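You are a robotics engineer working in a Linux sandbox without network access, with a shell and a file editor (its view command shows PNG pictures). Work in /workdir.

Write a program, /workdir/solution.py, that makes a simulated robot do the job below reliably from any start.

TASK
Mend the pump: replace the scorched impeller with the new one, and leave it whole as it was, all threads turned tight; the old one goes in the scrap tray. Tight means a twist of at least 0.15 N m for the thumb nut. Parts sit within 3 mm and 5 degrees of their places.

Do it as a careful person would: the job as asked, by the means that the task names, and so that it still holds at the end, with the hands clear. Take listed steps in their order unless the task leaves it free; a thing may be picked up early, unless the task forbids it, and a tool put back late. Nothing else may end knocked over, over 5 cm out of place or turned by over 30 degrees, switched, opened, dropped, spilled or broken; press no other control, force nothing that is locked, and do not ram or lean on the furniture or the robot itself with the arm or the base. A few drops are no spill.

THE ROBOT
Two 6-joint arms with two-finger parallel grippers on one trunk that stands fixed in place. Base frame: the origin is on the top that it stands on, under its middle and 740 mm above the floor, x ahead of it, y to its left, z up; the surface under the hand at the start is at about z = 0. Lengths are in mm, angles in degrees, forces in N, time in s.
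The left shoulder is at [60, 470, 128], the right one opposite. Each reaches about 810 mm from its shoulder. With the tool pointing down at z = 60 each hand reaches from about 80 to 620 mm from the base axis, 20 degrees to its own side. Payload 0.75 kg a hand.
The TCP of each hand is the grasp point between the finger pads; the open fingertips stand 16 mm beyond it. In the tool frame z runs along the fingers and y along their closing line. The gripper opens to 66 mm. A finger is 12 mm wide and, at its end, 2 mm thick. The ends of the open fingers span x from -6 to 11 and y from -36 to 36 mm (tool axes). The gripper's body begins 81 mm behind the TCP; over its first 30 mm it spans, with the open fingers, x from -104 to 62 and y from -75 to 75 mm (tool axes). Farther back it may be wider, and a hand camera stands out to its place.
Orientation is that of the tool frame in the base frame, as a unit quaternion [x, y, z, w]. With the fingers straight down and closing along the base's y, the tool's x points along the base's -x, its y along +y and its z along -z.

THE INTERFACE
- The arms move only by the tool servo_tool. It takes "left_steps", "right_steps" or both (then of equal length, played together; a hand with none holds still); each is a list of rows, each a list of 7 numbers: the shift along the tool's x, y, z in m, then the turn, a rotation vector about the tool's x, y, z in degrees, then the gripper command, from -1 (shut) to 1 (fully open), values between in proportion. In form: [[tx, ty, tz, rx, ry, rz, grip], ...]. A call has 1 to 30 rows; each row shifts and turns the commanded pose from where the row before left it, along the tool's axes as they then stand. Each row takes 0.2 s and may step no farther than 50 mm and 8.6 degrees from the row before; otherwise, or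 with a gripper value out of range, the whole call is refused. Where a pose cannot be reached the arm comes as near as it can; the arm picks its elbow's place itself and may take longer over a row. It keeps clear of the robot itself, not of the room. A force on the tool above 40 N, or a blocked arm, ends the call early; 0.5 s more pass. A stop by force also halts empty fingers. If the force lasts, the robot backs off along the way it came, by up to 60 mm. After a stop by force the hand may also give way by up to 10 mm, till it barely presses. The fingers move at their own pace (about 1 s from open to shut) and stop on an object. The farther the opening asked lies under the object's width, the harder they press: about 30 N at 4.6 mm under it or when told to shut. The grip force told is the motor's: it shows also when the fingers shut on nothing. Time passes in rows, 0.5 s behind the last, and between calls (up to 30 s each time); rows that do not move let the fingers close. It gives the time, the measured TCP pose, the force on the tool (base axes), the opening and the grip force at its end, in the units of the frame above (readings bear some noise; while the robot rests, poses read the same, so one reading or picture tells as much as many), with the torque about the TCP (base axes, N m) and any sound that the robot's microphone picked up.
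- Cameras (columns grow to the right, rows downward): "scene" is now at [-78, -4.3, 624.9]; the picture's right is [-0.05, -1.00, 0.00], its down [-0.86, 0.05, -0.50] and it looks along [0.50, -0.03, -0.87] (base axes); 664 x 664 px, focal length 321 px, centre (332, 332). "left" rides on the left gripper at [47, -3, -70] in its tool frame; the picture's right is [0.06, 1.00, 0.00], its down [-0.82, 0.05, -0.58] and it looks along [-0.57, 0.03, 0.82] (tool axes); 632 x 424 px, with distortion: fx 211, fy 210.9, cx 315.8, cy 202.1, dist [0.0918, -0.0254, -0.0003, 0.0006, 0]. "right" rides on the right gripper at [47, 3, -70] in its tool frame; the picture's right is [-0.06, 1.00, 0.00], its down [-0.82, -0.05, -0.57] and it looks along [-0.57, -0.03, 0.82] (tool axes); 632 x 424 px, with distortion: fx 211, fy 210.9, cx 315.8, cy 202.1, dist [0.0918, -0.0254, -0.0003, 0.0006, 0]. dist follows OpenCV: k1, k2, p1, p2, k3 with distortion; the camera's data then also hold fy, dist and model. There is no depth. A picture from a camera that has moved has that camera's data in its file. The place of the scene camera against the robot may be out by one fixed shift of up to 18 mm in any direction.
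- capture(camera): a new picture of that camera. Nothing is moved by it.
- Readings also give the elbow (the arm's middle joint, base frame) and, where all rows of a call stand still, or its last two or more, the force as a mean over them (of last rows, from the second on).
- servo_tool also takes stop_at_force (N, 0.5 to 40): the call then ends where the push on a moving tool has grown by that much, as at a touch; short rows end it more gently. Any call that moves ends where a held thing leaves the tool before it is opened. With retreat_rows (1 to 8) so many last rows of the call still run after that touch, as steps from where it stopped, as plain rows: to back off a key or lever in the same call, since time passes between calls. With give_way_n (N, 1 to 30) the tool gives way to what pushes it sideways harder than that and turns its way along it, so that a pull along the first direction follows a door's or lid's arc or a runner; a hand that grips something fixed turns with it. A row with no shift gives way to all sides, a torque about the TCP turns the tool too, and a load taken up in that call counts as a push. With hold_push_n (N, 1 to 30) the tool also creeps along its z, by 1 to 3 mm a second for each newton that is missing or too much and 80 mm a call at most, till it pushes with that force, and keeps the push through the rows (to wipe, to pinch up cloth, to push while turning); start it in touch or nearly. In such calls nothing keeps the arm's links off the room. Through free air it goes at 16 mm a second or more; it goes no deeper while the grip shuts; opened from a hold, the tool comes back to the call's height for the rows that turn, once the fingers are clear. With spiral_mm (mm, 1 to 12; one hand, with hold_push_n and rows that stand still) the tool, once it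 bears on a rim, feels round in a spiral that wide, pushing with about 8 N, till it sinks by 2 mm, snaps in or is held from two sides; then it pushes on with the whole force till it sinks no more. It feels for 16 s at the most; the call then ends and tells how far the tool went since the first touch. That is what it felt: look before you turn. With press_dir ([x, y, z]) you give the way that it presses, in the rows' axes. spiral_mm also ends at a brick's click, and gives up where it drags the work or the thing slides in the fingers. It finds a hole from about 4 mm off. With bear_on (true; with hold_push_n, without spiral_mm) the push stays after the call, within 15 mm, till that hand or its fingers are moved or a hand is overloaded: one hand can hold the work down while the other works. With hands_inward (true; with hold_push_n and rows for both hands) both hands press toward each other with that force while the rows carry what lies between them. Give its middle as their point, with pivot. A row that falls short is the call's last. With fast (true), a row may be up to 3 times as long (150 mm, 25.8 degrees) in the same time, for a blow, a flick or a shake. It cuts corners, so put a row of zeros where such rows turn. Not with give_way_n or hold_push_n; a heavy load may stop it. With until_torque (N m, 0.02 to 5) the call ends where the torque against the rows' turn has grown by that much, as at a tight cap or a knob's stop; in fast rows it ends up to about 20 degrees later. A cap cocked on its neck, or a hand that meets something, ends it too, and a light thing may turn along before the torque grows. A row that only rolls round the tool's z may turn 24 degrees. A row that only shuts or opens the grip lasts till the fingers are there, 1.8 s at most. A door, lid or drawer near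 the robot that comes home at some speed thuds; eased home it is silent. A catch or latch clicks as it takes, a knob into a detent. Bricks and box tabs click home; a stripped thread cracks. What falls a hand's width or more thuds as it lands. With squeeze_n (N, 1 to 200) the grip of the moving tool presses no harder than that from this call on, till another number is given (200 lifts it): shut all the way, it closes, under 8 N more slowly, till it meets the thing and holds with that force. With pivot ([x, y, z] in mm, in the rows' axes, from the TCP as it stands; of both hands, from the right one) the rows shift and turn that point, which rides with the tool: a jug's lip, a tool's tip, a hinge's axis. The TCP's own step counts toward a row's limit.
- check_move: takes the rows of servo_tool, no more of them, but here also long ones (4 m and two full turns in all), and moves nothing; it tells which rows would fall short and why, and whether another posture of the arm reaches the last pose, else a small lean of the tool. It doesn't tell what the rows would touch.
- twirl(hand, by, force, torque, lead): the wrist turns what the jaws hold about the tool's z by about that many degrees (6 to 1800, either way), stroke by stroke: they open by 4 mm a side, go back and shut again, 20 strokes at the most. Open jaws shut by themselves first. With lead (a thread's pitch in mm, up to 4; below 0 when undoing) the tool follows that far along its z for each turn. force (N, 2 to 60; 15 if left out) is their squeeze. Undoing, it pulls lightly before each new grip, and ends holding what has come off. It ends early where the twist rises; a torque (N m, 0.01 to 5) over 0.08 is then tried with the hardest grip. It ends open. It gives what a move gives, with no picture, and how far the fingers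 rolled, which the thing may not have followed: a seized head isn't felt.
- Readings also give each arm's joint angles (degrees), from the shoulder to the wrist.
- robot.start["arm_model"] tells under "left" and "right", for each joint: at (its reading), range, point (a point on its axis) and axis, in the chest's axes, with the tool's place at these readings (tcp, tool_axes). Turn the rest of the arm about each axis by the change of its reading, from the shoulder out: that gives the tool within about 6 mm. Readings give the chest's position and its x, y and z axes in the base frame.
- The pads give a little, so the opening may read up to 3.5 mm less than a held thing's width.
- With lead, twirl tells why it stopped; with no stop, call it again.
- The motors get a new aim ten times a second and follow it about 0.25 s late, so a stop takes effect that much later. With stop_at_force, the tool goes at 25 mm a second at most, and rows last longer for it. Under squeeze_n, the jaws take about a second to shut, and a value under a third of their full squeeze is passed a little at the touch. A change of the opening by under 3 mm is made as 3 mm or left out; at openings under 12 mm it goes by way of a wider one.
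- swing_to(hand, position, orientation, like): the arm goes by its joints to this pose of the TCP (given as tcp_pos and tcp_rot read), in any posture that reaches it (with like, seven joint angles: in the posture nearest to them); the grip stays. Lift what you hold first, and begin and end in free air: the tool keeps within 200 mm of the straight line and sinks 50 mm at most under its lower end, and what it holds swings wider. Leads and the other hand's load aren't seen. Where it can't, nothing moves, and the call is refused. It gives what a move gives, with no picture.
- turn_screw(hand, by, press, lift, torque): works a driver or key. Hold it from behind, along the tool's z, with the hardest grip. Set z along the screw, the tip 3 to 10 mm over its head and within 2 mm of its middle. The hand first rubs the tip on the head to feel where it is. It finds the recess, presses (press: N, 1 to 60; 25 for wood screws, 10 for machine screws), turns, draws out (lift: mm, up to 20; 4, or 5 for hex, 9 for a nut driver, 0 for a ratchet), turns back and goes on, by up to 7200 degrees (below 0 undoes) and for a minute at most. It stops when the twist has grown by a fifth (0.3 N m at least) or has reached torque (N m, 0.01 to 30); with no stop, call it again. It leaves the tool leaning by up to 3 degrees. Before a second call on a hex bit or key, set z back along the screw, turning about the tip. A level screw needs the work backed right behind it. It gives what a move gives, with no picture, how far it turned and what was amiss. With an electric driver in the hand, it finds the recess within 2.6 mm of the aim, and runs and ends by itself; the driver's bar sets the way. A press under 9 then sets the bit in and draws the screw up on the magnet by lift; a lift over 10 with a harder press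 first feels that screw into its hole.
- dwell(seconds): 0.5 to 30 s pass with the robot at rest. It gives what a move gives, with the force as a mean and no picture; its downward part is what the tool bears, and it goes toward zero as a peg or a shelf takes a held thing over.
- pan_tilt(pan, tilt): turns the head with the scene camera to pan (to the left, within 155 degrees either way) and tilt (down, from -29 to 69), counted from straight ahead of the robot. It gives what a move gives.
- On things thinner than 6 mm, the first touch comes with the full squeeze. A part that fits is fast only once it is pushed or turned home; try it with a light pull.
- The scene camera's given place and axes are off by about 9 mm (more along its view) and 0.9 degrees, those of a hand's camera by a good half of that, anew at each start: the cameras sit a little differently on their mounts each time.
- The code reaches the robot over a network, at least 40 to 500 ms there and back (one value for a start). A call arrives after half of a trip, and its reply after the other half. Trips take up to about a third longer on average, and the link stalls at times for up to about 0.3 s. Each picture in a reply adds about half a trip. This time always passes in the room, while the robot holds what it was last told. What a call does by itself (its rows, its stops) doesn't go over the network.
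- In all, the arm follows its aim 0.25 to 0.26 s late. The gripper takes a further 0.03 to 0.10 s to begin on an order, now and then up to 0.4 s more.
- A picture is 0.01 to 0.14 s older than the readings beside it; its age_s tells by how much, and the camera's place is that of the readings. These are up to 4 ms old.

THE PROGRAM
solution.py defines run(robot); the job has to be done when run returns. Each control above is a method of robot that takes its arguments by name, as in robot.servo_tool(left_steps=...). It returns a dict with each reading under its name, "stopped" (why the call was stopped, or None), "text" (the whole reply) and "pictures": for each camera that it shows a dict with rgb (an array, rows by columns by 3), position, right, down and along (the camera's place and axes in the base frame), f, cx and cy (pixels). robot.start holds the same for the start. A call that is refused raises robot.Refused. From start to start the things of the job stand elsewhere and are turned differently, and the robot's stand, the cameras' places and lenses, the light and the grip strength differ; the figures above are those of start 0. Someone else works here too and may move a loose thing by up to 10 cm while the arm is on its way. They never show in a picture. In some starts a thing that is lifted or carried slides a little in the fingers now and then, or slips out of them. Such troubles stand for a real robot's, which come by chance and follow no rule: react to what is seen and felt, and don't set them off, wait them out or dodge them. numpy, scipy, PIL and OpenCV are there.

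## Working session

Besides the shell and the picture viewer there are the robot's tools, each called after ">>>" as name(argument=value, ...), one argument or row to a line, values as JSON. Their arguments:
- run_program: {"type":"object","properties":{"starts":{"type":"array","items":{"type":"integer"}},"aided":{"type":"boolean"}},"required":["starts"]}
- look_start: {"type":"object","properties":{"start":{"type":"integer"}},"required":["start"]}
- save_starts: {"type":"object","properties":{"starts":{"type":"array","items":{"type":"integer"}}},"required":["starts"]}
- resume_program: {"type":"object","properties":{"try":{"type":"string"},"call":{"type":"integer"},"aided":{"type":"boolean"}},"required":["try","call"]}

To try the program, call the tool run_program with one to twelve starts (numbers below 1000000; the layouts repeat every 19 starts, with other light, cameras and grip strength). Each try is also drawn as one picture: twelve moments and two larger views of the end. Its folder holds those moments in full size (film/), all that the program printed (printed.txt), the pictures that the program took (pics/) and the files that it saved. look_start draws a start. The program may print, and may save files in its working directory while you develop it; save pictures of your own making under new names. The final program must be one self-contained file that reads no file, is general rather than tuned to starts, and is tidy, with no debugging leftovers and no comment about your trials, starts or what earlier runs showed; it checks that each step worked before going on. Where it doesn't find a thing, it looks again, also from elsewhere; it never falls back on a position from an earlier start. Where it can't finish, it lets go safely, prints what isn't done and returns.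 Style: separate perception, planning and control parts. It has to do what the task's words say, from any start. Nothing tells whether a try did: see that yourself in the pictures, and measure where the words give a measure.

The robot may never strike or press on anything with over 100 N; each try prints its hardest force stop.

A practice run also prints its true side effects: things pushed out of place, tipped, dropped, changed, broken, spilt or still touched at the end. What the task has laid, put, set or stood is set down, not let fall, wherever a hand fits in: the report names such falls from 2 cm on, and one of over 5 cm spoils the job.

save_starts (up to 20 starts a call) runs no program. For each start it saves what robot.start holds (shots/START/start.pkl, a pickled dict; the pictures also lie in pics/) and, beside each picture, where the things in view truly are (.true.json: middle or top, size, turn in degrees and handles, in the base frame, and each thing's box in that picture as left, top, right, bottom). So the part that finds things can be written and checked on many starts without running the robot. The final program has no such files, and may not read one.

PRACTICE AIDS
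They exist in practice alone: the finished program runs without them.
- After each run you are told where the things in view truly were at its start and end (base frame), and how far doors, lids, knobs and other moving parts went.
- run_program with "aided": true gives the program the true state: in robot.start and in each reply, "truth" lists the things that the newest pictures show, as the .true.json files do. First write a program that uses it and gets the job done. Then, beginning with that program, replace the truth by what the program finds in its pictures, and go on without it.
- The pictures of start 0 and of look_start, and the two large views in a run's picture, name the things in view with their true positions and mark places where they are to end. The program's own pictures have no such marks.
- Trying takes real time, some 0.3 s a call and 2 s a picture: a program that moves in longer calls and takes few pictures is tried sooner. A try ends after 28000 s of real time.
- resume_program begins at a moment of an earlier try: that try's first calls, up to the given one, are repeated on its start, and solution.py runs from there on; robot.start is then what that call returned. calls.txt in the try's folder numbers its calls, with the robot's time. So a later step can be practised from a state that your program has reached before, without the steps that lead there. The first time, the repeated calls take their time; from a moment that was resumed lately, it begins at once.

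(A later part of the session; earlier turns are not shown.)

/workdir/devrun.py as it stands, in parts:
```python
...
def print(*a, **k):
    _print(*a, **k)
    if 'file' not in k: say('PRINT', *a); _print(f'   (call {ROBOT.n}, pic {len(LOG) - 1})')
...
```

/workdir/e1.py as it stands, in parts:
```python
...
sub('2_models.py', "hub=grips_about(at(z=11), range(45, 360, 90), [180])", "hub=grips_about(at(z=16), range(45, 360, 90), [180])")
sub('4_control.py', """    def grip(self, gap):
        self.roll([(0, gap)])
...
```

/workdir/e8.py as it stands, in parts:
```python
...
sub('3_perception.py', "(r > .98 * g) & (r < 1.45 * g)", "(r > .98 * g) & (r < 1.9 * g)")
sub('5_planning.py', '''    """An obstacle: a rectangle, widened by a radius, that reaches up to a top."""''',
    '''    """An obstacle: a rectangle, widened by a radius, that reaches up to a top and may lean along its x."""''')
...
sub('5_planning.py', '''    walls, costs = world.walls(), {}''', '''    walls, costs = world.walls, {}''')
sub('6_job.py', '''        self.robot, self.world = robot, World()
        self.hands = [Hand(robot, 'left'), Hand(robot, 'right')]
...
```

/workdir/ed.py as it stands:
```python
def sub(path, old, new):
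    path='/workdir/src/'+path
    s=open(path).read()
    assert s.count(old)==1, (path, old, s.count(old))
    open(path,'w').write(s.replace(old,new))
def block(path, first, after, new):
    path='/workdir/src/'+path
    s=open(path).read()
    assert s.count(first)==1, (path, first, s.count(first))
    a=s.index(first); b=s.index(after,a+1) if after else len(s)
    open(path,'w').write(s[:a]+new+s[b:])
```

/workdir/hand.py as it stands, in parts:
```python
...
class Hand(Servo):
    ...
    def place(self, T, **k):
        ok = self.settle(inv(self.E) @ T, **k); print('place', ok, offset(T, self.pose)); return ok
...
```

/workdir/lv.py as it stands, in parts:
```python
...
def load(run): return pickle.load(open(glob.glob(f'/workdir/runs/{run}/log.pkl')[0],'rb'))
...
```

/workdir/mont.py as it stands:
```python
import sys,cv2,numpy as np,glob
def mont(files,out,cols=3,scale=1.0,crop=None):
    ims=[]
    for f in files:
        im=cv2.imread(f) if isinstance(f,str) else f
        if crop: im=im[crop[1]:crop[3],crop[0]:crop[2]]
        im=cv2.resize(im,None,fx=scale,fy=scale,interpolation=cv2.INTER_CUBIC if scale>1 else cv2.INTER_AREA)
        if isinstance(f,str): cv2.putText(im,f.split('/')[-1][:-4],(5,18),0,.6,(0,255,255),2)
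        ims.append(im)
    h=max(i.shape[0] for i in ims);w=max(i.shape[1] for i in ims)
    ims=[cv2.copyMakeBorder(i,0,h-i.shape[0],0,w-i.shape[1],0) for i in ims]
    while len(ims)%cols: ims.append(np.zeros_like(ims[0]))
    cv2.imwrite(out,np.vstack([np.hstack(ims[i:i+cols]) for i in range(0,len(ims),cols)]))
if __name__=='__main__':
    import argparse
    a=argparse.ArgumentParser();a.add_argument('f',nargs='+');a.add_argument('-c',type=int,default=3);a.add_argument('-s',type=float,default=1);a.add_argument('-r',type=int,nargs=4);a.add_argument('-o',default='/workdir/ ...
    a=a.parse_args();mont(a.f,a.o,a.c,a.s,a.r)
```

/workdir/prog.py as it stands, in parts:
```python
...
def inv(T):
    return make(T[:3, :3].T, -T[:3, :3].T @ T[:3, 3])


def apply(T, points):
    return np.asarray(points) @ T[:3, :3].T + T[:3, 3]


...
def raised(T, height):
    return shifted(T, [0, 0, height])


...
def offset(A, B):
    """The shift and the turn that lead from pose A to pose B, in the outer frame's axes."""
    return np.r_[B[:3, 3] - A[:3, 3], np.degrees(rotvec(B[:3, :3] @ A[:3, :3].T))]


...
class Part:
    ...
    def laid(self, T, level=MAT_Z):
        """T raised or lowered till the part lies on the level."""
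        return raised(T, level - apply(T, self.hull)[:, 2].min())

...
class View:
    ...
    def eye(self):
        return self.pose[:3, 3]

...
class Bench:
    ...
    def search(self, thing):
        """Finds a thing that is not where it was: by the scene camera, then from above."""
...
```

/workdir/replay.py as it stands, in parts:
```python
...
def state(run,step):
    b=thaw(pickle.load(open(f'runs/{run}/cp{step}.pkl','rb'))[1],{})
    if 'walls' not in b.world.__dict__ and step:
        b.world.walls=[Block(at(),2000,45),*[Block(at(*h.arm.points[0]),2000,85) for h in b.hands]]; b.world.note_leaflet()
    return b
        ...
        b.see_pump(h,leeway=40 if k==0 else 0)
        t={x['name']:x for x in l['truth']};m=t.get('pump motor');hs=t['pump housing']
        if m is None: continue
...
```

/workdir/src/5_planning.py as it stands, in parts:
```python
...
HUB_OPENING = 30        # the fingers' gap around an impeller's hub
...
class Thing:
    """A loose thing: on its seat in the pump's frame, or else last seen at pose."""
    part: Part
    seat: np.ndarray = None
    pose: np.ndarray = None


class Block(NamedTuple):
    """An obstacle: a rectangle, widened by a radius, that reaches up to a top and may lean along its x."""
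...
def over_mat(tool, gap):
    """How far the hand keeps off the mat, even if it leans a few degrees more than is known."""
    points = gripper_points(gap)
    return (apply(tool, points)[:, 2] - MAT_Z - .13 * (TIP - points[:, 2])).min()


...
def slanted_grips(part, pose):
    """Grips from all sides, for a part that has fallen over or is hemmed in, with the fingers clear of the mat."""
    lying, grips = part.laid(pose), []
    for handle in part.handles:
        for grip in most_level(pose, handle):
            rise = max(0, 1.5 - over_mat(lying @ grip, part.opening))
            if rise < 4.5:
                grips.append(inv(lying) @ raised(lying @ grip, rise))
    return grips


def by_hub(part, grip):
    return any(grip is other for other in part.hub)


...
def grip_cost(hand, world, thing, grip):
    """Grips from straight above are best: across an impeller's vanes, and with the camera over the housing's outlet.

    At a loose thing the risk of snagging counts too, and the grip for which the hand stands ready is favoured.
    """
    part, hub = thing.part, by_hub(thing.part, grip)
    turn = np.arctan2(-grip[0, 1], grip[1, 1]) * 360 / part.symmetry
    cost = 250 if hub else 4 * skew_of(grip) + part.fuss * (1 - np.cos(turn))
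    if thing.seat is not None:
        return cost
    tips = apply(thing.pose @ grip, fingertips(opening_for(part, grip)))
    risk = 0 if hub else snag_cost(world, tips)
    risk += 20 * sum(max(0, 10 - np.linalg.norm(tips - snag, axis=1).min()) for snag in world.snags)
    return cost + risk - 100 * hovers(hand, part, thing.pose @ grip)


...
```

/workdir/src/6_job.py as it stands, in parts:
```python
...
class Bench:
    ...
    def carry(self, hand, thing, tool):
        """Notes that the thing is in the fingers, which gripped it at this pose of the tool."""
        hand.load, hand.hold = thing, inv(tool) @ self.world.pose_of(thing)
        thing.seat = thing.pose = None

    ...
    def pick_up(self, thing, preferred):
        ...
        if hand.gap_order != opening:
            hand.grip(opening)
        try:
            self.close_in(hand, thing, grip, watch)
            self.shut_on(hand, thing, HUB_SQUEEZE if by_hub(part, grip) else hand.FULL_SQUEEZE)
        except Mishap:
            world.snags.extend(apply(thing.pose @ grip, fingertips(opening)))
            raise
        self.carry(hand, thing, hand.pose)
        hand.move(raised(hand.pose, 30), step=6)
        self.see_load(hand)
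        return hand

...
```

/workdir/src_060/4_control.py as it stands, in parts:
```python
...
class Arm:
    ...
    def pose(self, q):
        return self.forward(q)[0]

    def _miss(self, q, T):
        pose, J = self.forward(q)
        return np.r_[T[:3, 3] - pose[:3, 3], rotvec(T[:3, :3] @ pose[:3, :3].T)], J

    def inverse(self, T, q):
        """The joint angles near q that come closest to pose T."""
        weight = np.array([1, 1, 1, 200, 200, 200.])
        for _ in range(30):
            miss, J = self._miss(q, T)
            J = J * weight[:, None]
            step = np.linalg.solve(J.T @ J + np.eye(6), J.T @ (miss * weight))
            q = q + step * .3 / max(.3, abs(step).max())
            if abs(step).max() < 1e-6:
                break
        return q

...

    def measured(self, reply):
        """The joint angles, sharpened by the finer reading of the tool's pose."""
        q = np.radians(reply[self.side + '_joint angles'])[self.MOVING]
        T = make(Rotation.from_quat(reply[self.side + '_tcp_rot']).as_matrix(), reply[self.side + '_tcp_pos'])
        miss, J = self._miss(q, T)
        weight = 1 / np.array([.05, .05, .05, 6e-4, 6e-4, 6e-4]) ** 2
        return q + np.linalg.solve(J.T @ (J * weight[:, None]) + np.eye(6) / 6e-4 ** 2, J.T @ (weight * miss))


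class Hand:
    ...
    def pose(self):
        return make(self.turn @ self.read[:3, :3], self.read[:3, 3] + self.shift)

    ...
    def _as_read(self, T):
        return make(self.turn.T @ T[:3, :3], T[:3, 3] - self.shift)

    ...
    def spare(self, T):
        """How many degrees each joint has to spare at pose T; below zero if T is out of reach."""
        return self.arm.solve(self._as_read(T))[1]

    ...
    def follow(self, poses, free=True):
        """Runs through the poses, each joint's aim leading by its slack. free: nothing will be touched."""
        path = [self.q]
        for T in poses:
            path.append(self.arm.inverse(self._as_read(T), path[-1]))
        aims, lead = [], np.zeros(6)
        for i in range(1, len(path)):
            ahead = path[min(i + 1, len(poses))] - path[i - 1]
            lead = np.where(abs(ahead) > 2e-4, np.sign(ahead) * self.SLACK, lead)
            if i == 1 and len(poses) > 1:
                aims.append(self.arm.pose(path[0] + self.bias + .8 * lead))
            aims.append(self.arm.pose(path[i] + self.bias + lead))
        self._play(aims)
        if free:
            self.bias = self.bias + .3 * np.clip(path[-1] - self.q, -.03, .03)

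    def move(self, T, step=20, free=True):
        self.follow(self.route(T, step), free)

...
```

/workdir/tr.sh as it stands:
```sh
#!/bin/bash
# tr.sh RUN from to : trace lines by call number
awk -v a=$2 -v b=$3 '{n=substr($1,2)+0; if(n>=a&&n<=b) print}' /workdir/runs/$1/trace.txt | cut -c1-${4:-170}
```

```bash
cd /workdir && ./tr.sh 064_start124 257 362 200 | grep -v "  pump\|colour\|ENGAGE\|REST\|push" | head -120; python lv.py 064_start124 68 69 70 72 74 76 78 80 82 -c 3 -s .8
```

```text
[257 t487 p67] PRINT the housing slipped out of the fingers; trying again
[257 t487 p67] RECOVER
[259 t488 p67]   roll 1 (0, 30.2) True twist -0.01 r tip [329.41 -56.52 181.27] F[-1.9 -2.5 -2.4] gap 29.9
[260 t492 p67]   follow 12 r tip [329.35 -56.35 226.88] F[-3.8 -6.4 -3.7] gap 29.9 err [-0.09  0.1   0.61] j [ 56.  35.  34.   2. 113.  55.]
[260 t492 p67] PICK_UP
[261 t510 p67]   roll 1 (0, 42) True twist -0.01 r tip [330.06 -55.14 227.16] F[2.7 2.3 2. ] gap 42.2
[262 t513 p67]   follow 10 r tip [333.95 -57.93 126.06] F[ 0.8  1.4 16.2] gap 41.5 err [1.95 1.05 9.55] j [55. 29. 64.  2. 87. 99.]
[263 t513 p68]     find housing 0.35 66 [327.13 -60.8   51.81 -21.74 -87.62  20.5 ]
[263 t513 p68]     find housing 0.39 45 [ 327.83  -52.59  141.16 -114.04  -15.34  115.49]
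[263 t513 p68]     find housing 0.39 81 [322.56 -80.34  56.18 -92.3  -48.34 -64.21]
[263 t513 p68] SEARCH
[264 t527 p68]   follow 20 r tip [ 267.24 -390.5   227.75] F[-0.8 -0.2 -1.9] gap 42.2 err [-2.85 -0.72 -2.25] j [ 20. -24. 111.   1.  96.  19.]
[266 t532 p69]   follow 19 r tip [378.54 -46.36 180.97] F[-4.6 -5.  -2.1] gap 42.2 err [-0.73  0.47 -3.03] j [ 52.  46.  24.   2. 112.   7.]
[267 t532 p70]     find housing 0.35 40 [297.08 -38.88 175.55  96.29  32.86  70.78]
[267 t532 p70]     find housing 0.42 81 [302.36 -15.26  84.27 -64.97  86.58 -89.58]
[267 t532 p70]     find housing 0.48 84 [342.31 -60.8   82.   -38.61 -77.52   0.24]
[267 t532 p70]     find housing 0.42 58 [ 340.51   -2.04   76.61 -103.24   65.8  -114.87]
[268 t545 p70]   follow 3 r tip [329.11 -56.34 179.26] F[3.7 6.3 2.4] gap 42.2 err [-0.11  0.65 -4.74] j [ 56.  32.  50.   2. 101.  10.]
[269 t545 p71]     find housing 0.3 89 [322.15 -28.04  92.06  15.43  -1.1   25.82]
[269 t545 p71]     find housing 0.46 99 [ 330.97  -37.48   60.3  -103.72  -43.06  101.81]
[269 t545 p71]     find housing 0.41 84 [ 388.43  -53.26   59.9    -0.56 -102.29  -71.  ]
[269 t545 p71]     find housing 0.62 88 [277.03   9.12  68.19 -95.74  44.37 -97.97]
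[269 t545 p71]     find housing 0.41 107 [302.21 -41.52  78.68  46.07  80.16  42.26]
[270 t569 p71]   follow 18 r tip [ 267.96 -389.5   230.35] F[-0.2 -0.1 -1.4] gap 42.2 err [-2.14  0.27  0.35] j [ 20. -24. 110.   1.  96.  19.]
[271 t570 p71]   roll 1 (0, 14) True twist 0.01 l tip [266.58 392.78 231.91] F[ 0.   0.7 -0.4] gap 13.9
[273 t572 p72]   roll 1 (0, 40) True twist 0.01 l tip [266.52 392.84 231.91] F[-0.1 -1.8 -0.3] gap 39.8
[275 t573 p73]   roll 1 (0, 66.0) True twist -0.01 l tip [266.53 392.96 231.91] F[ 0.2  0.4 -0.3] gap 66.0
[276 t573 p74] fingers 0.98 [-0.51 -3.3  -4.12  0.01  0.72  0.53]
[277 t579 p74]   follow 22 l tip [278.75 -36.98 145.79] F[-2.3  5.6 -2. ] gap 66.0 err [-1.14  0.08 -2.21] j [ 67.  48.  27.  -0. 105.  67.]
[279 t581 p75]   roll 1 (0, 42) True twist -0.03 l tip [281.97 -39.   144.45] F[ 0.8 -2.6  0.6] gap 41.8
[280 t585 p75]   follow 13 l tip [323.64  88.19 106.5 ] F[ 3.  -1.3 -1.4] gap 41.8 err [-1.34  0.06 -0.33] j [ 30.  31.  94.  66.  86. -22.]
[281 t585 p76]     track housing 0.31 80 [ -6.39  10.14 -18.05   1.98   4.44  -3.09]
[281 t585 p76]     find housing 0.62 152 [ 320.13   10.58  101.93 -157.94   41.92   52.46]
[281 t585 p76] SEARCH
[282 t591 p76]   follow 17 l tip [268.45 389.92 232.03] F[-0.2 -0.3 -1. ] gap 41.8 err [-1.64  0.3   2.02] j [ 20. -29. 114.   0.  92.  21.]
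[284 t597 p77]   follow 19 r tip [379.03 -46.01 182.26] F[-3.1 -4.8 -1.3] gap 42.2 err [-0.21  0.93 -1.74] j [ 52.  48.  20.   2. 115.   7.]
[285 t597 p78]     track housing 0.2 49 [ -4.43 -22.34 -16.45   1.21   2.92   4.67]
[285 t597 p78]     find housing 0.41 80 [302.37 -15.76  84.15 -65.5   85.77 -89.77]
[285 t597 p78]     find housing 0.33 41 [300.31 -30.2  159.18  98.65  29.12  73.25]
[285 t597 p78]     find housing 0.31 78 [304.24 -22.84  78.     7.41  97.71  79.12]
[285 t597 p78]     find housing 0.4 92 [334.97 -77.37  14.13  69.28  73.31  66.59]
[286 t611 p78]   follow 19 r tip [ 268.2  -390.75  231.87] F[-0.1  0.2 -1.3] gap 42.2 err [-1.97 -0.93  1.87] j [ 20. -24. 110.   1.  96.  19.]
[287 t616 p78]   follow 20 l tip [274.21   8.97 180.87] F[-2.5  5.3 -2.7] gap 41.8 err [-2.86 -0.28 -3.13] j [66. 31. 51. -3. 97. 22.]
[288 t616 p79]     track housing 0.26 66 [-23.76  -8.16   7.03   4.01   1.23  -1.29]
[288 t616 p79]     find housing 0.75 157 [253.97 -21.45  64.33  24.37 -84.16 -26.01]
[288 t616 p79]     find housing 0.56 108 [350.11 -74.5   49.54  86.29 -26.7  -53.19]
[288 t616 p79]     find housing 0.68 167 [ 264.41   33.1    49.62   38.96 -100.61  104.77]
[288 t616 p79]     find housing 0.68 167 [ 264.41   33.1    49.62   38.96 -100.61  104.77]
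[289 t632 p79]   follow 20 l tip [268.77 391.47 231.91] F[ 0.9 -0.3 -2.1] gap 41.8 err [-1.43  1.72  1.91] j [ 21. -29. 114.  -1.  92.  21.]
[290 t637 p79]   follow 20 r tip [194.14 -23.22 112.64] F[-1.2 -5.1 -0.4] gap 42.2 err [-1.14  0.24 -3.32] j [ 84.  19.  87. -25.  71.  91.]
[291 t637 p80]     track housing 0.23 63 [-0.95 -1.79  2.69 -0.6  -2.25 -3.72]
[291 t637 p80]     find housing 0.44 88 [ 243.66  -39.58   87.8    37.53 -120.87  -19.14]
[291 t637 p80] SEARCH
[292 t645 p80]   follow 23 r tip [ 266.29 -389.95  230.26] F[ 0.5  0.6 -0.8] gap 42.2 err [-3.85 -0.13  0.25] j [ 20. -24. 110.   1.  96.  19.]
[294 t650 p81]   follow 19 r tip [378.89 -45.47 179.79] F[-3.9 -4.4 -2. ] gap 42.2 err [-0.38  1.43 -4.21] j [ 52.  47.  22.   2. 113.   7.]
[295 t650 p82]     track housing 0.22 20 [22.78 -8.51 11.07  0.33 -0.68 -0.31]
[295 t650 p82]     find housing 0.36 62 [298.4  -23.44  84.67  99.16  28.06  74.01]
[295 t650 p82]     find housing 0.38 42 [297.69 -36.81 175.78  97.69  30.51  71.25]
[295 t650 p82]     find housing 0.67 16 [256.22   1.51  98.36  90.21  34.63 -58.97]
[295 t650 p82]     find housing 0.35 80 [340.67 -26.4   66.27  91.99  27.53  19.34]
[296 t662 p82]   follow 7 r tip [253.4  -19.96 179.47] F[2.8 6.5 2.3] gap 42.2 err [-0.61  1.74 -4.54] j [66. 30. 53.  2. 99. 20.]
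[297 t662 p83]     track housing 0.57 117 [-3.45  0.67  4.68 -0.   -4.52  0.08]
[297 t662 p83]     find housing 0.47 66 [ 282.53  -11.4   141.93   37.63 -110.7   105.59]
[297 t662 p83]     find housing 0.32 75 [286.58 -43.22  91.67   2.09  29.14 -31.18]
[297 t662 p83]     find housing 0.74 91 [ 353.39  -49.6    28.32 -104.55   59.62   87.56]
[297 t662 p83]     find housing 0.61 53 [ 343.61  -12.35   79.81   38.4  -103.51   91.9 ]
[297 t662 p83]     find housing 0.76 126 [250.56 -48.24  70.79  29.64 -87.48 -28.63]
[297 t662 p83]     find housing 0.76 126 [250.56 -48.24  70.79  29.64 -87.48 -28.63]
[298 t684 p83]   follow 19 r tip [ 267.71 -390.87  233.01] F[-0.7  0.5 -2.6] gap 42.2 err [-2.41 -1.06  3.  ] j [ 20. -24. 109.   1.  97.  18.]
[299 t689 p83]   follow 20 l tip [257.48   6.64 179.2 ] F[-2.2  4.5 -2.9] gap 41.8 err [-2.16  0.17 -4.8 ] j [68. 30. 54. -3. 96. 24.]
[300 t689 p84]     track housing 0.78 154 [-3.1  -0.6   6.37 -7.5  -4.13  0.14]
[300 t689 p84]     find housing 0.52 115 [ 424.94  -85.35   54.18  103.96 -114.64  -79.17]
[300 t689 p84]     find housing 0.78 152 [250.87 -22.05  71.27  19.08 -89.33 -19.03]
[300 t689 p84]     find housing 0.63 113 [260.19  37.35 176.48  51.1   88.83 -91.59]
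[301 t706 p84]   follow 20 l tip [270.19 389.96 235.37] F[ 0.4  0.4 -1. ] gap 41.8 err [0.02 0.15 5.37] j [ 21. -28. 112.  -1.  93.  22.]
[302 t711 p84]   follow 20 r tip [197.65 -32.46 118.06] F[-0.1 -4.1 -0.4] gap 42.2 err [ 0.39 -1.5  -2.61] j [ 80.  13.  94. -18.  62.  87.]
[303 t711 p85]     track housing 0.2 57 [ -0.62  -6.94 -10.73   0.3    0.52   1.18]
[303 t711 p85]     find housing 0.7 142 [ 221.35  -55.67   80.82   16.28 -121.76   -9.47]
[303 t711 p85] SEARCH
[304 t720 p85]   follow 23 r tip [ 268.05 -390.83  229.79] F[ 0.2 -0.1 -2.5] gap 42.2 err [-2.14 -1.09 -0.21] j [ 20. -24. 110.   1.  96.  18.]
[306 t725 p86]   follow 19 r tip [377.98 -45.55 180.81] F[-2.7 -4.1 -2. ] gap 42.2 err [-1.31  1.33 -3.19] j [ 52.  48.  19.   2. 115.   7.]
[307 t725 p87]     track housing 0.32 16 [ 7.16 -5.54  1.1  -4.1  -7.53 -2.57]
[307 t725 p87]     find housing 0.41 79 [301.3  -15.69  83.79 -67.93  85.73 -91.8 ]
[307 t725 p87]     find housing 0.4 51 [355.71 -43.19 180.61  19.99 -91.94 -61.92]
[307 t725 p87]     find housing 0.7 16 [261.76  -2.9  113.42  81.71 -46.87  17.83]
[307 t725 p87]     find housing 0.41 87 [ 334.58  -76.24   12.99 -117.19   23.85 -111.24]
[308 t738 p87]   follow 7 r tip [251.24 -19.47 178.28] F[2.7 5.7 2.2] gap 42.2 err [ 0.38  2.75 -5.72] j [66. 30. 53.  2. 99. 19.]
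[309 t738 p88]     track housing 0.74 148 [ -0.43 -22.3   -0.77  -0.12  -0.62   0.15]
[309 t738 p88]     find housing 0.57 72 [310.88 -38.1  154.03  79.08  60.79 -74.56]
[309 t738 p88]     find housing 0.48 95 [ 338.93   -9.38   66.49 -121.95  -51.26   62.59]
[309 t738 p88]     find housing 0.53 114 [339.82 -71.84  25.85  89.1    5.45 -35.58]
[309 t738 p88]     find housing 0.41 94 [355.51 -55.27   8.24  29.37  -7.09 -57.1 ]
[309 t738 p88]     find housing 0.78 138 [250.45 -45.6   70.14  34.08 -86.65 -33.23]
[309 t738 p88]     find housing 0.78 138 [250.45 -45.6   70.14  34.08 -86.65 -33.23]
[310 t759 p88]   follow 19 r tip [ 269.34 -389.61  233.43] F[ 0.9  0.5 -2. ] gap 42.2 err [-0.87  0.2   3.43] j [ 20. -23. 109.   1.  97.  18.]
[311 t764 p88]   follow 20 l tip [256.41   4.93 179.16] F[-2.4  5.4 -1.5] gap 41.8 err [-3.2  -1.59 -4.84] j [69. 30. 52. -3. 97. 24.]
[312 t764 p89]     track housing 0.8 157 [-0.09 -0.52  1.34 -0.5  -0.16  0.04]
[312 t764 p89]     find housing 0.81 157 [250.66 -22.23  78.34  14.62 -90.08 -14.55]
[313 t776 p89]   follow 20 l tip [268.69 389.49 232.29] F[ 0.1 -0.5 -1.5] gap 41.8 err [-1.41 -0.35  2.29] j [ 21. -28. 113.  -1.  92.  22.]
[314 t780 p89]   follow 20 r tip [195.87 -23.2  125.07] F[ 0.1 -3.9 -1.5] gap 42.2 err [-1.05  2.31 -3.81] j [ 81.  18.  84. -18.  73.  84.]
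[315 t780 p90]     track housing 0.21 51 [ 8.45 -9.25 12.49 -1.6   0.53  1.35]
[315 t780 p90]     find housing 0.53 97 [ 243.24  -39.57  123.21  -33.75 -148.54   -5.94]
[315 t780 p90] SEARCH
[316 t789 p90]   follow 23 r tip [ 269.06 -389.46  234.43] F[ 0.2  0.  -2. ] gap 42.2 err [-1.15  0.38  4.42] j [ 20. -23. 109.   1.  97.  18.]
[318 t794 p91]   follow 19 r tip [379.43 -45.73 179.08] F[-3.3 -3.8 -1.4] gap 42.2 err [ 0.2   1.15 -4.92] j [ 52.  49.  18.   2. 116.   6.]
[319 t794 p92]     track housing 0.25 13 [11.45 -6.7   5.98 -1.39 -2.08 -2.62]
[319 t794 p92]     find housing 0.38 73 [300.9  -15.19  84.55 -65.79  83.84 -86.  ]
[319 t794 p92]     find housing 0.5 83 [239.34  22.43  49.18  74.82  99.31  15.64]
[319 t794 p92]     find housing 0.31 50 [346.99 -64.53 147.24  72.59 -73.62 -95.13]
[319 t794 p92]     find housing 0.78 18 [263.99  -5.5  120.14  89.04  48.81 -69.19]
[319 t794 p92]     find housing 0.51 92 [334.05 -85.95   7.28 112.01  33.68 105.77]
[320 t810 p92]   follow 7 r tip [249.05 -19.79 178.26] F[3.1 6.6 1.5] gap 42.2 err [-1.59  2.73 -5.74] j [ 66.  30.  53.   2. 100.  19.]
[321 t810 p93]     track housing 0.71 154 [ -0.5  -22.12  -7.05  -1.32  -0.9    0.18]
[321 t810 p93]     find housing 0.38 40 [ 292.36  -16.14  161.68   18.97 -120.52  110.19]
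[321 t810 p93]     find housing 0.49 105 [319.18 -47.26  47.26  91.24  15.25 -39.54]
[321 t810 p93]     find housing 0.52 96 [ 341.05  -10.48   63.7  -124.6   -48.08   64.09]
[321 t810 p93]     find housing 0.43 68 [ 381.71  -18.88    9.     20.55  -38.7  -146.84]
[321 t810 p93]     find housing 0.5 107 [332.74 -51.34  39.12  90.44  14.62 -37.18]
[321 t810 p93]     find housing 0.72 147 [ 197.52  -42.39   70.72 -109.17   28.08 -112.22]
[321 t810 p93]     find housing 0.72 147 [ 197.52  -42.39   70.72 -109.17   28.08 -112.22]
```

View /workdir/v/a.png

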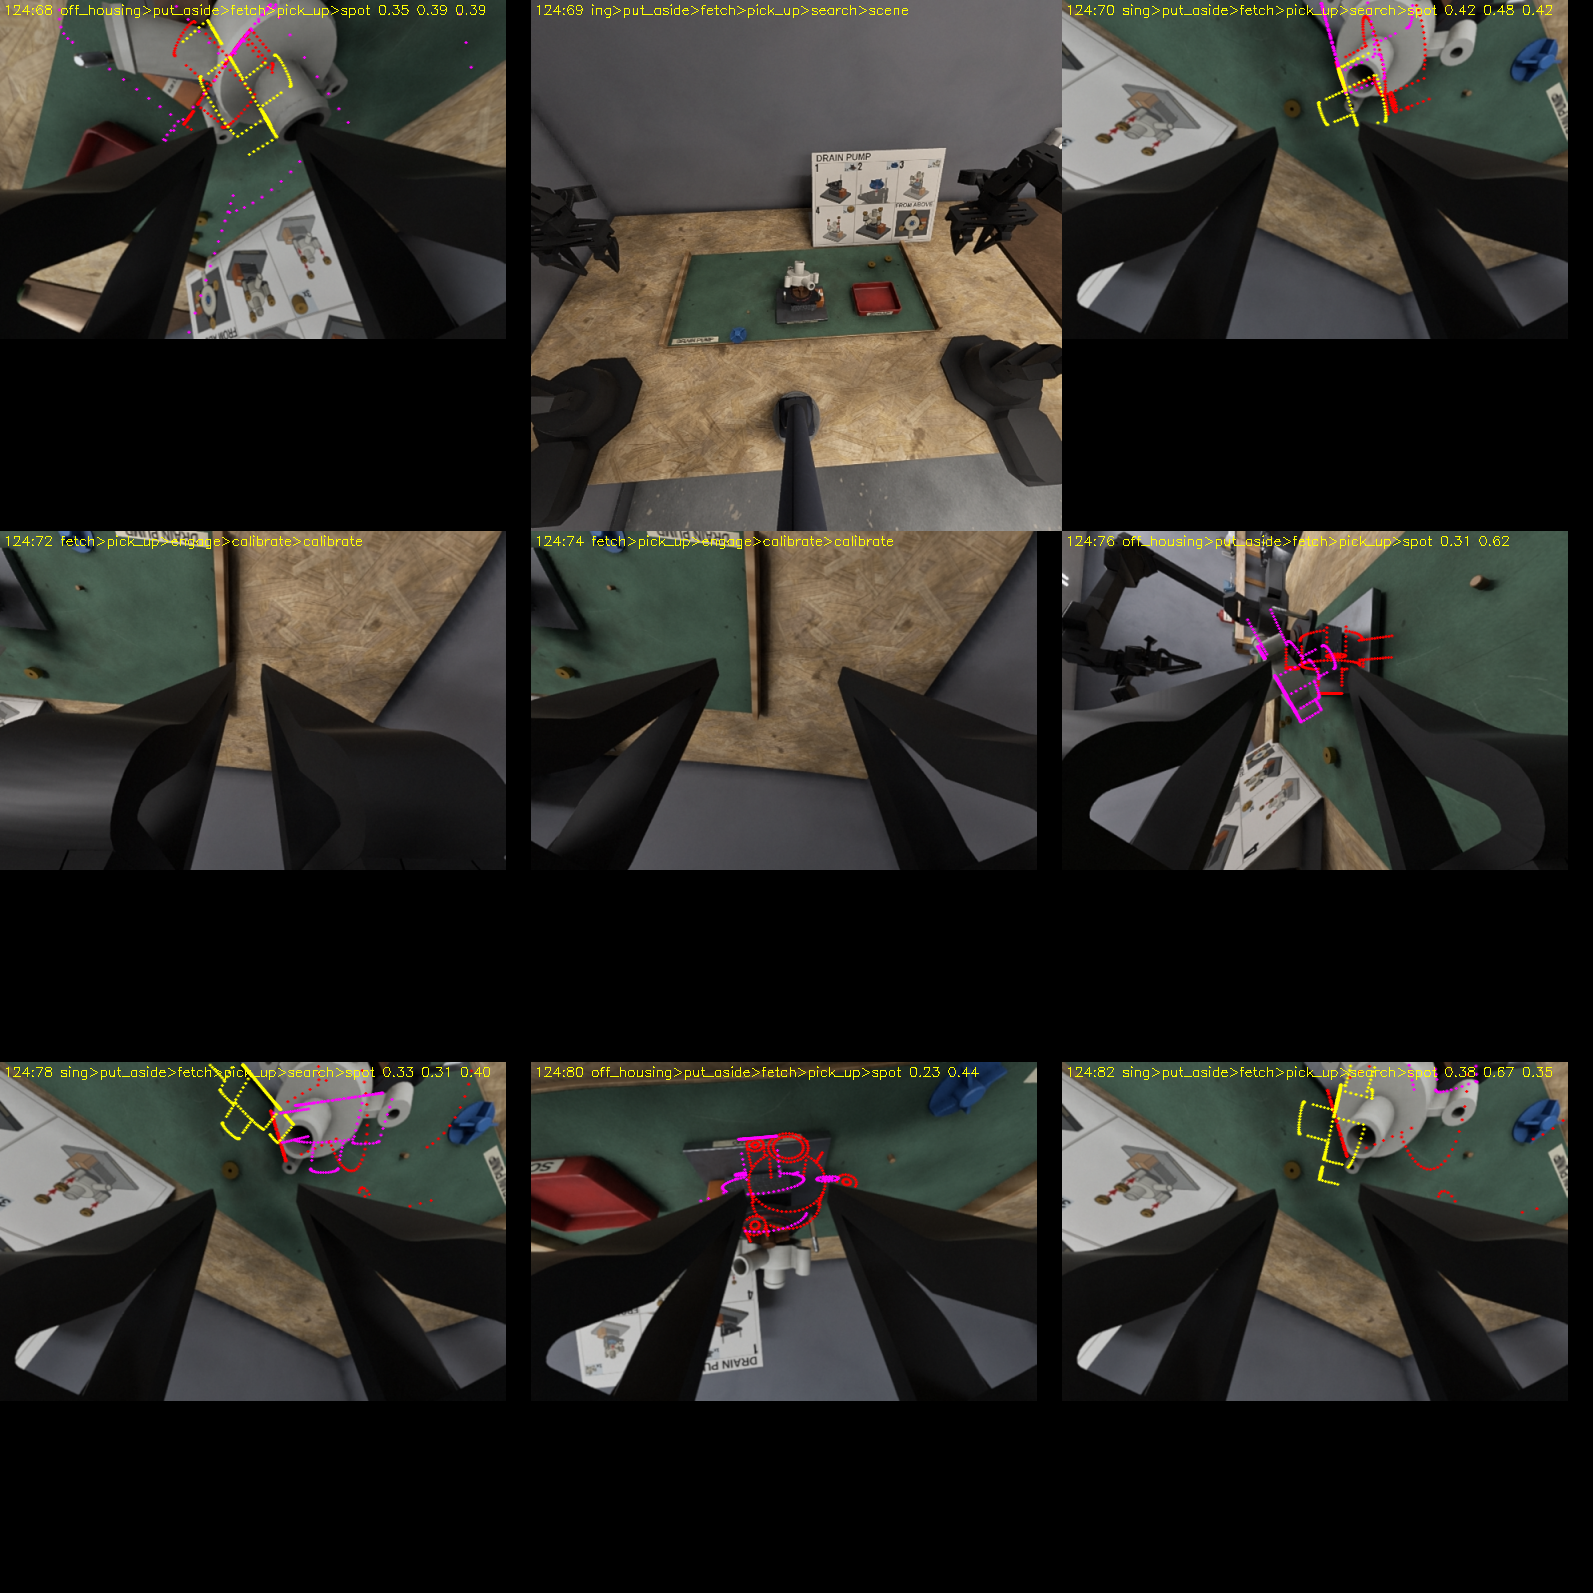

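```bash
cd /workdir && python - <<'E'
import glob,re,collections
tot=0;C=collections.Counter();seen=set()
for f in sorted(glob.glob('runs/*/printed.txt')):
    run=f.split('/')[1]; t=open(f).read()
    if 'RESUMING' in t or 'FAULT' in t: continue
    full='mended' in t or ('11 check' in t) or 'Giving up' in t or 'GIVING UP' in t or '10 tighten' in t
    if not full: continue
    tot+=1
    s=re.findall(r'the ([a-z ]+) slipped',t)
    C.update(s); C['runs with slip']+=bool(s)
    try: tr=open(f.replace('printed','trace')).read().split('\n')
    except: tr=[]
    for i,l in enumerate(tr):
        if 'slipped' in l:
            prev=[x for x in tr[:i] if ' tip ' in x][-1]; nxt=[x for x in tr[i:] if ' tip ' in x][:1]
            ph=[x for x in tr[:i] if re.search(r'\] [A-Z_]+$',x) and 'REST' not in x and 'ENGAGE' not in x][-1].split('] ')[1]
            print(run,re.search(r'the ([a-z ]+) slipped',l)[1].ljust(18),ph.ljust(9),re.search(r'tip \[(.*?)\]',prev)[1],'->',re.search(r'tip \[(.*?)\]',nxt[0])[1] if nxt else '')
print(tot,C)
E
```

```text
022_start32 thumb nut          PARK      392.93  34.74 133.17 -> 298.63 110.57 121.75
022_start34 thumb nut          PARK      257.51 -69.54 136.5  ->  317.88 -155.15   79.19
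023_start40 thumb nut          INSERT     420.92 -186.67   40.98 ->  350.81 -181.94  129.4 
023_start41 thumb nut          RECOVER    437.82 -147.68   42.66 ->  438.18 -147.34   43.67
045_start92 thumb nut          PARK      330.21 -81.09 136.24 -> 330.33 -80.84 137.35
045_start92 thumb nut          PARK      261.54 -37.79 135.54 ->  359.1  -234.58   60.23
045_start92 thumb nut          CLOSE_IN   398.9  -309.84   16.11 ->  400.88 -308.53   42.32
045_start95 thumb nut          INSERT    298.66 272.83  48.34 -> 279.9  167.03  56.36
052_start102 thumb nut          CLOSE_IN  250.4  228.07  16.36 -> 249.61 229.76  44.04
052_start104 scorched impeller  DRAW_OFF  276.63  17.7  133.69 ->  281.29 -160.04   67.3 
052_start104 thumb nut          INSERT    346.44 141.32  44.8  -> 307.49  63.37 150.26
052_start106 thumb nut          PARK      256.19 -21.8  136.55 -> 258.47  19.4  161.54
052_start109 thumb nut          CLOSE_IN  277.3  269.23  16.75 -> 276.32 270.    48.07
052_start117 thumb nut          PARK       327.72 -127.61  134.45 -> 412.38 -95.01  51.15
057_start113 thumb nut          PARK      326.25  17.97 135.89 -> 403.64  44.63  60.42
057_start121 thumb nut          PARK      321.26  17.47 137.09 -> 393.05  44.1   72.  
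057_start121 thumb nut          PARK      254.41 -27.25 138.56 -> 263.74 129.23 104.96
057_start121 thumb nut          INSERT    272.69 271.58  48.39 -> 268.37 138.04 102.7 
057_start123 thumb nut          CLOSE_IN  274.48 268.34  15.16 -> 274.68 267.58  48.34
057_start130 thumb nut          CLOSE_IN  430.92 -54.23  15.3  -> 430.69 -53.94  41.7 
057_start130 thumb nut          INSERT    430.91 -54.52  40.68 -> 368.68 -71.85 142.99
92 Counter({'thumb nut': 25, 'runs with slip': 20, 'scorched impeller': 2, 'new impeller': 1})
```

```bash
cd /workdir && ./tr.sh 064_start143 540 791 150 | grep "find\|parking\|PRINT\|roll 1 (0, 0)\|SEARCH" | head -70; echo; ./tr.sh 064_start140 553 563 150 | grep "find\|track\|parking\|PRINT\|SEARCH"; python lv.py 064_start140 126 127 128 064_start143 146 152 158 -c 3 -s 1
```

```text
[540 t1165 p138] PRINT the new impeller slipped out of the fingers; trying again
[546 t1190 p139]     find new impeller 0.75 91 [168.65 -90.36  -0.7  -27.57  -3.49 164.02]
[546 t1190 p139]     find new impeller 0.75 61 [278.14 -47.48 116.29 177.22  16.03  -4.81]
[548 t1197 p140]     find new impeller 0.84 114 [177.86 -95.52   5.02 -15.33 -16.43  73.83]
[550 t1200 p141]     find new impeller 0.9 124 [177.63 -95.73   5.09 -14.79 -16.44  73.97]
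[561 t1212 p143]   roll 1 (0, 0) True twist -0.03 r tip [176.09 -92.45  16.9 ] F[-0.2  0.9 -0.4] gap 14.9
[563 t1214 p144] parking [425.69 -53.85  11.  ] 0
[575 t1230 p146]     find new impeller 0.83 114 [424.03 -50.92  12.     0.13  -0.27 120.34]
[577 t1232 p147]     find new impeller 0.88 121 [424.51 -50.51  11.56   0.17  -0.32 120.22]
[587 t1243 p149]   roll 1 (0, 0) True twist 0.01 r tip [424.69 -48.02  23.23] F[-1.4 -2.9  0. ] gap 14.9
[589 t1245 p150] parking [425.69 -53.85  11.  ] 0
[603 t1259 p152]     find new impeller 0.83 115 [424.95 -51.48  11.48   0.14  -0.24 120.02]
[605 t1260 p153]     find new impeller 0.91 125 [424.99 -51.33  10.91   0.1   -0.26 120.09]
[616 t1272 p155]   roll 1 (0, 0) True twist 0.02 r tip [425.8  -48.07  22.03] F[1.1 0.3 0.9] gap 14.9
[618 t1274 p156] parking [425.69 -53.85  11.  ] 0
[632 t1288 p158]     find new impeller 0.83 115 [424.38 -52.21  11.26   0.2   -0.21 120.06]
[634 t1289 p159]     find new impeller 0.91 125 [424.5  -52.19  11.37   0.16  -0.21 120.02]
[648 t1304 p161]   roll 1 (0, 0) True twist 0.01 r tip [425.53 -49.85  22.32] F[0.6 0.9 0.1] gap 14.9
[650 t1305 p162] parking [425.69 -53.85  11.  ] 0
[664 t1319 p164]     find new impeller 0.84 116 [425.83 -51.77  11.14   0.17  -0.21 120.26]
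[666 t1321 p165]     find new impeller 0.88 121 [425.79 -51.83  11.06   0.13  -0.29 120.3 ]
[676 t1332 p167]   roll 1 (0, 0) True twist 0.07 r tip [426.21 -48.95  22.12] F[2.8 3.6 2.4] gap 14.9
[678 t1334 p168] parking [425.69 -53.85  11.  ] 0
[691 t1347 p170]     find new impeller 0.87 120 [425.63 -51.8   11.58   0.13  -0.18 120.18]
[693 t1349 p171]     find new impeller 0.84 116 [425.67 -51.47  11.12   0.18  -0.25 120.24]
[711 t1366 p173]   roll 1 (0, 0) True twist 0.02 r tip [426.94 -48.64  21.44] F[-2.8 -1.4  0.4] gap 14.9
[713 t1368 p174] parking [425.69 -53.85  11.  ] 0
[728 t1382 p176]     find new impeller 0.85 117 [426.99 -52.76  11.14   0.15  -0.23 120.03]
[730 t1383 p177]     find new impeller 0.86 119 [426.84 -52.61  11.24   0.2   -0.23 120.12]
[741 t1395 p179]   roll 1 (0, 0) True twist -0.01 r tip [427.42 -50.1   22.63] F[-0.6 -1.6 -0.8] gap 14.9
[743 t1397 p180] parking [425.69 -53.85  11.  ] 0
[757 t1411 p182]     find new impeller 0.87 120 [ 426.4   -51.49   11.14    0.05    0.32 -149.67]
[759 t1413 p183]     find new impeller 0.86 118 [426.35 -51.53  11.23   0.17  -0.23 120.36]
[773 t1427 p185]   roll 1 (0, 0) True twist 0.02 r tip [427.57 -48.85  22.83] F[-2.4 -2.1  0.4] gap 14.9
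[775 t1429 p186] parking [425.69 -53.85  11.  ] 0
[791 t1444 p188]     find new impeller 0.81 112 [426.51 -52.91  11.32   0.17  -0.23 119.84]
[791 t1444 p188] PRINT GIVING UP the new impeller cannot be taken by its top

[553 t942 p125] PRINT the new impeller slipped out of the fingers; trying again
[559 t950 p126]     find new impeller 0.89 119 [322.48 129.64  23.87 -28.89 -29.1   24.35]
[559 t950 p126] SEARCH
[563 t962 p128]     track new impeller 0.91 125 [ 1.52 -0.58  1.26 -0.3  -0.56  0.74]
[563 t962 p128]     find new impeller 0.91 126 [324.01 129.05  25.08 -48.94  -0.56 110.33]
[563 t962 p128] PRINT GIVING UP the new impeller is out of reach
```

View /workdir/v/a.png

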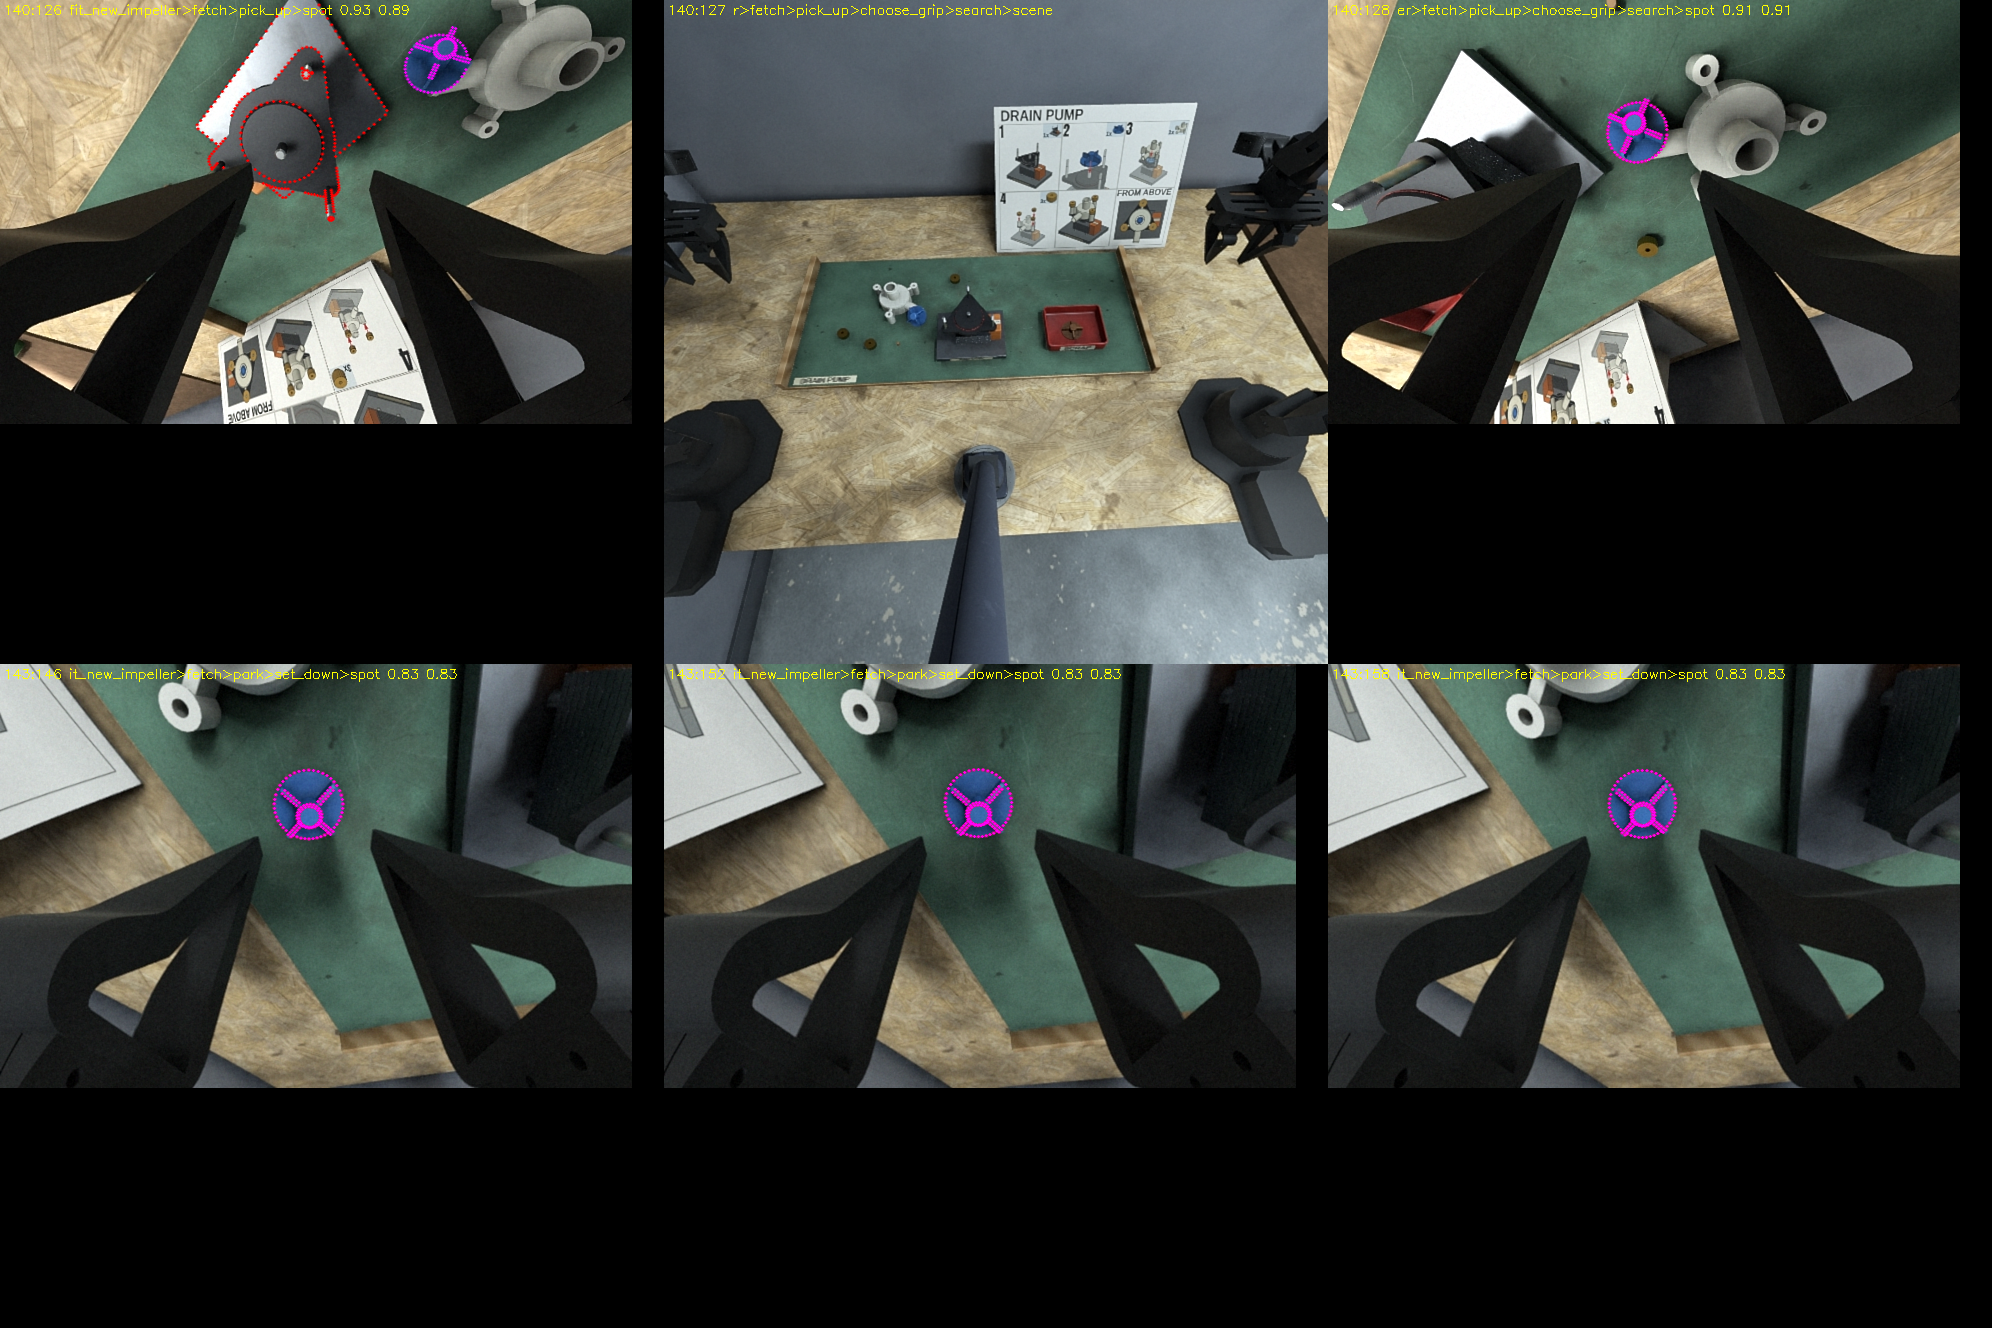

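```bash
cd /workdir && python - <<'E'
from ed import sub, block
block('4_control.py', '    def inverse(self, T, q):', '    def measured(self, reply):', '''    def inverse(self, T, q, joints=6):
        """The joint angles near q that come closest to pose T or, with three joints, to its place."""
        weight = np.array([1, 1, 1, 200, 200, 200.])[:joints]
        for _ in range(30):
            miss, J = self._miss(q, T)
            J = J[:joints, :joints] * weight[:, None]
            step = np.linalg.solve(J.T @ J + np.eye(joints), J.T @ (miss[:joints] * weight))
            q = q + np.pad(step, (0, 6 - joints)) * .3 / max(.3, abs(step).max())
            if abs(step).max() < 1e-6:
                break
        return q

    def in_range(self, T, q):
        """The joint angles near q for pose T. Rather than run to its end, the wrist lets the tool lean."""
        q = self.inverse(T, q)
        kept = np.clip(q, *(self.limits + np.radians([2, -2])).T)
        return q if np.array_equal(kept, q) else self.inverse(T, kept, joints=3)

    def nears_mast(self, T):
        shoulder, wrist = self.points[0], apply(T @ inv(self.tool), self.points[4])
        return np.hypot(*np.linspace(shoulder, wrist, 20)[:, :2].T).min() < 80

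    def solve(self, T):
        """Joint angles for T in the usual posture, and how many degrees the joints have to spare."""
        q = self.inverse(T, self.home)
        q[5] = (q[5] + np.pi) % (2 * np.pi) - np.pi
        if abs(offset(self.pose(q), T)).max() > .5 or self.nears_mast(T):
            return q, np.full(6, -1.)
        return q, np.degrees(np.minimum(q - self.limits[:, 0], self.limits[:, 1] - q))

''')
sub('4_control.py', "path.append(self.arm.inverse(self._as_read(T), path[-1]))", "path.append(self.arm.in_range(self._as_read(T), path[-1]))")
sub('5_planning.py', '''    seat: np.ndarray = None
    pose: np.ndarray = None

''', '''    seat: np.ndarray = None
    pose: np.ndarray = None
    hub_grips: int = 0      # how often it was taken by its hub, which is of no use for fitting it

''')
sub('5_planning.py', "    cost = 250 if hub else 4", "    cost = 250 * (1 + thing.hub_grips) if hub else 4")
sub('5_planning.py', "    lying, grips = part.laid(pose), []\n", "    lying, grips = part.laid(pose), [grip for grip in part.hub if over_mat(pose @ grip, HUB_OPENING) > 0]\n")
sub('6_job.py', '''        self.carry(hand, thing, hand.pose)
        hand.move(raised(hand.pose, 30), step=6)''', '''        thing.hub_grips += by_hub(part, grip)
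        self.carry(hand, thing, hand.pose)
        hand.move(raised(hand.pose, 30), step=6)''')
E
./mk.sh; grep -n "PARK\|CLOSE_IN\|PRINT" runs/064_start124/trace.txt | tail -n +12 | head -30; python - <<'E'
from replay import *
L=lv.load('064_start124'); last=None
for i,l in enumerate(L):
    m=[t for t in l['truth'] or [] if t['name']=='pump motor']
    if m and (last is None or np.linalg.norm(np.subtract(m[0]['centre'],last))>4): print(i,l['n'],m[0]['centre'],l['where'][-50:]); last=m[0]['centre']
b=state('064_start140',6); a=b.hands[0].arm
print(np.degrees(a.limits).round(), apply(inv(a.tool),a.points[4]))
E
```

```text
1127:[484 t1706 p162] PRINT the housing does not stay put; trying again
1355:[552 t2116 p189] PRINT the housing does not stay put; trying again
1500:[592 t2317 p205] PRINT the housing does not stay put; trying again
1708:[643 t2617 p227] PRINT the housing does not stay put; trying again
1912:[702 t2922 p252] PRINT the housing does not stay put; trying again
2100:[763 t3176 p277] PRINT GIVING UP the housing is not found
0 3 [280.0, -30.0, 67.0] begin>survey>head_turns>scene
255 712 [288.0, -5.0, 67.0] take_off_housing>put_aside>fetch>pick_up>spot
256 714 [264.0, -212.0, 67.0] e_off_housing>put_aside>fetch>pick_up>search>scene
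[[-175.  175.]
 [-104.   70.]
 [   2.  178.]
 [-175.  175.]
 [  15.  126.]
 [-175.  175.]] [  -0.1   -0.1 -199.8]
```

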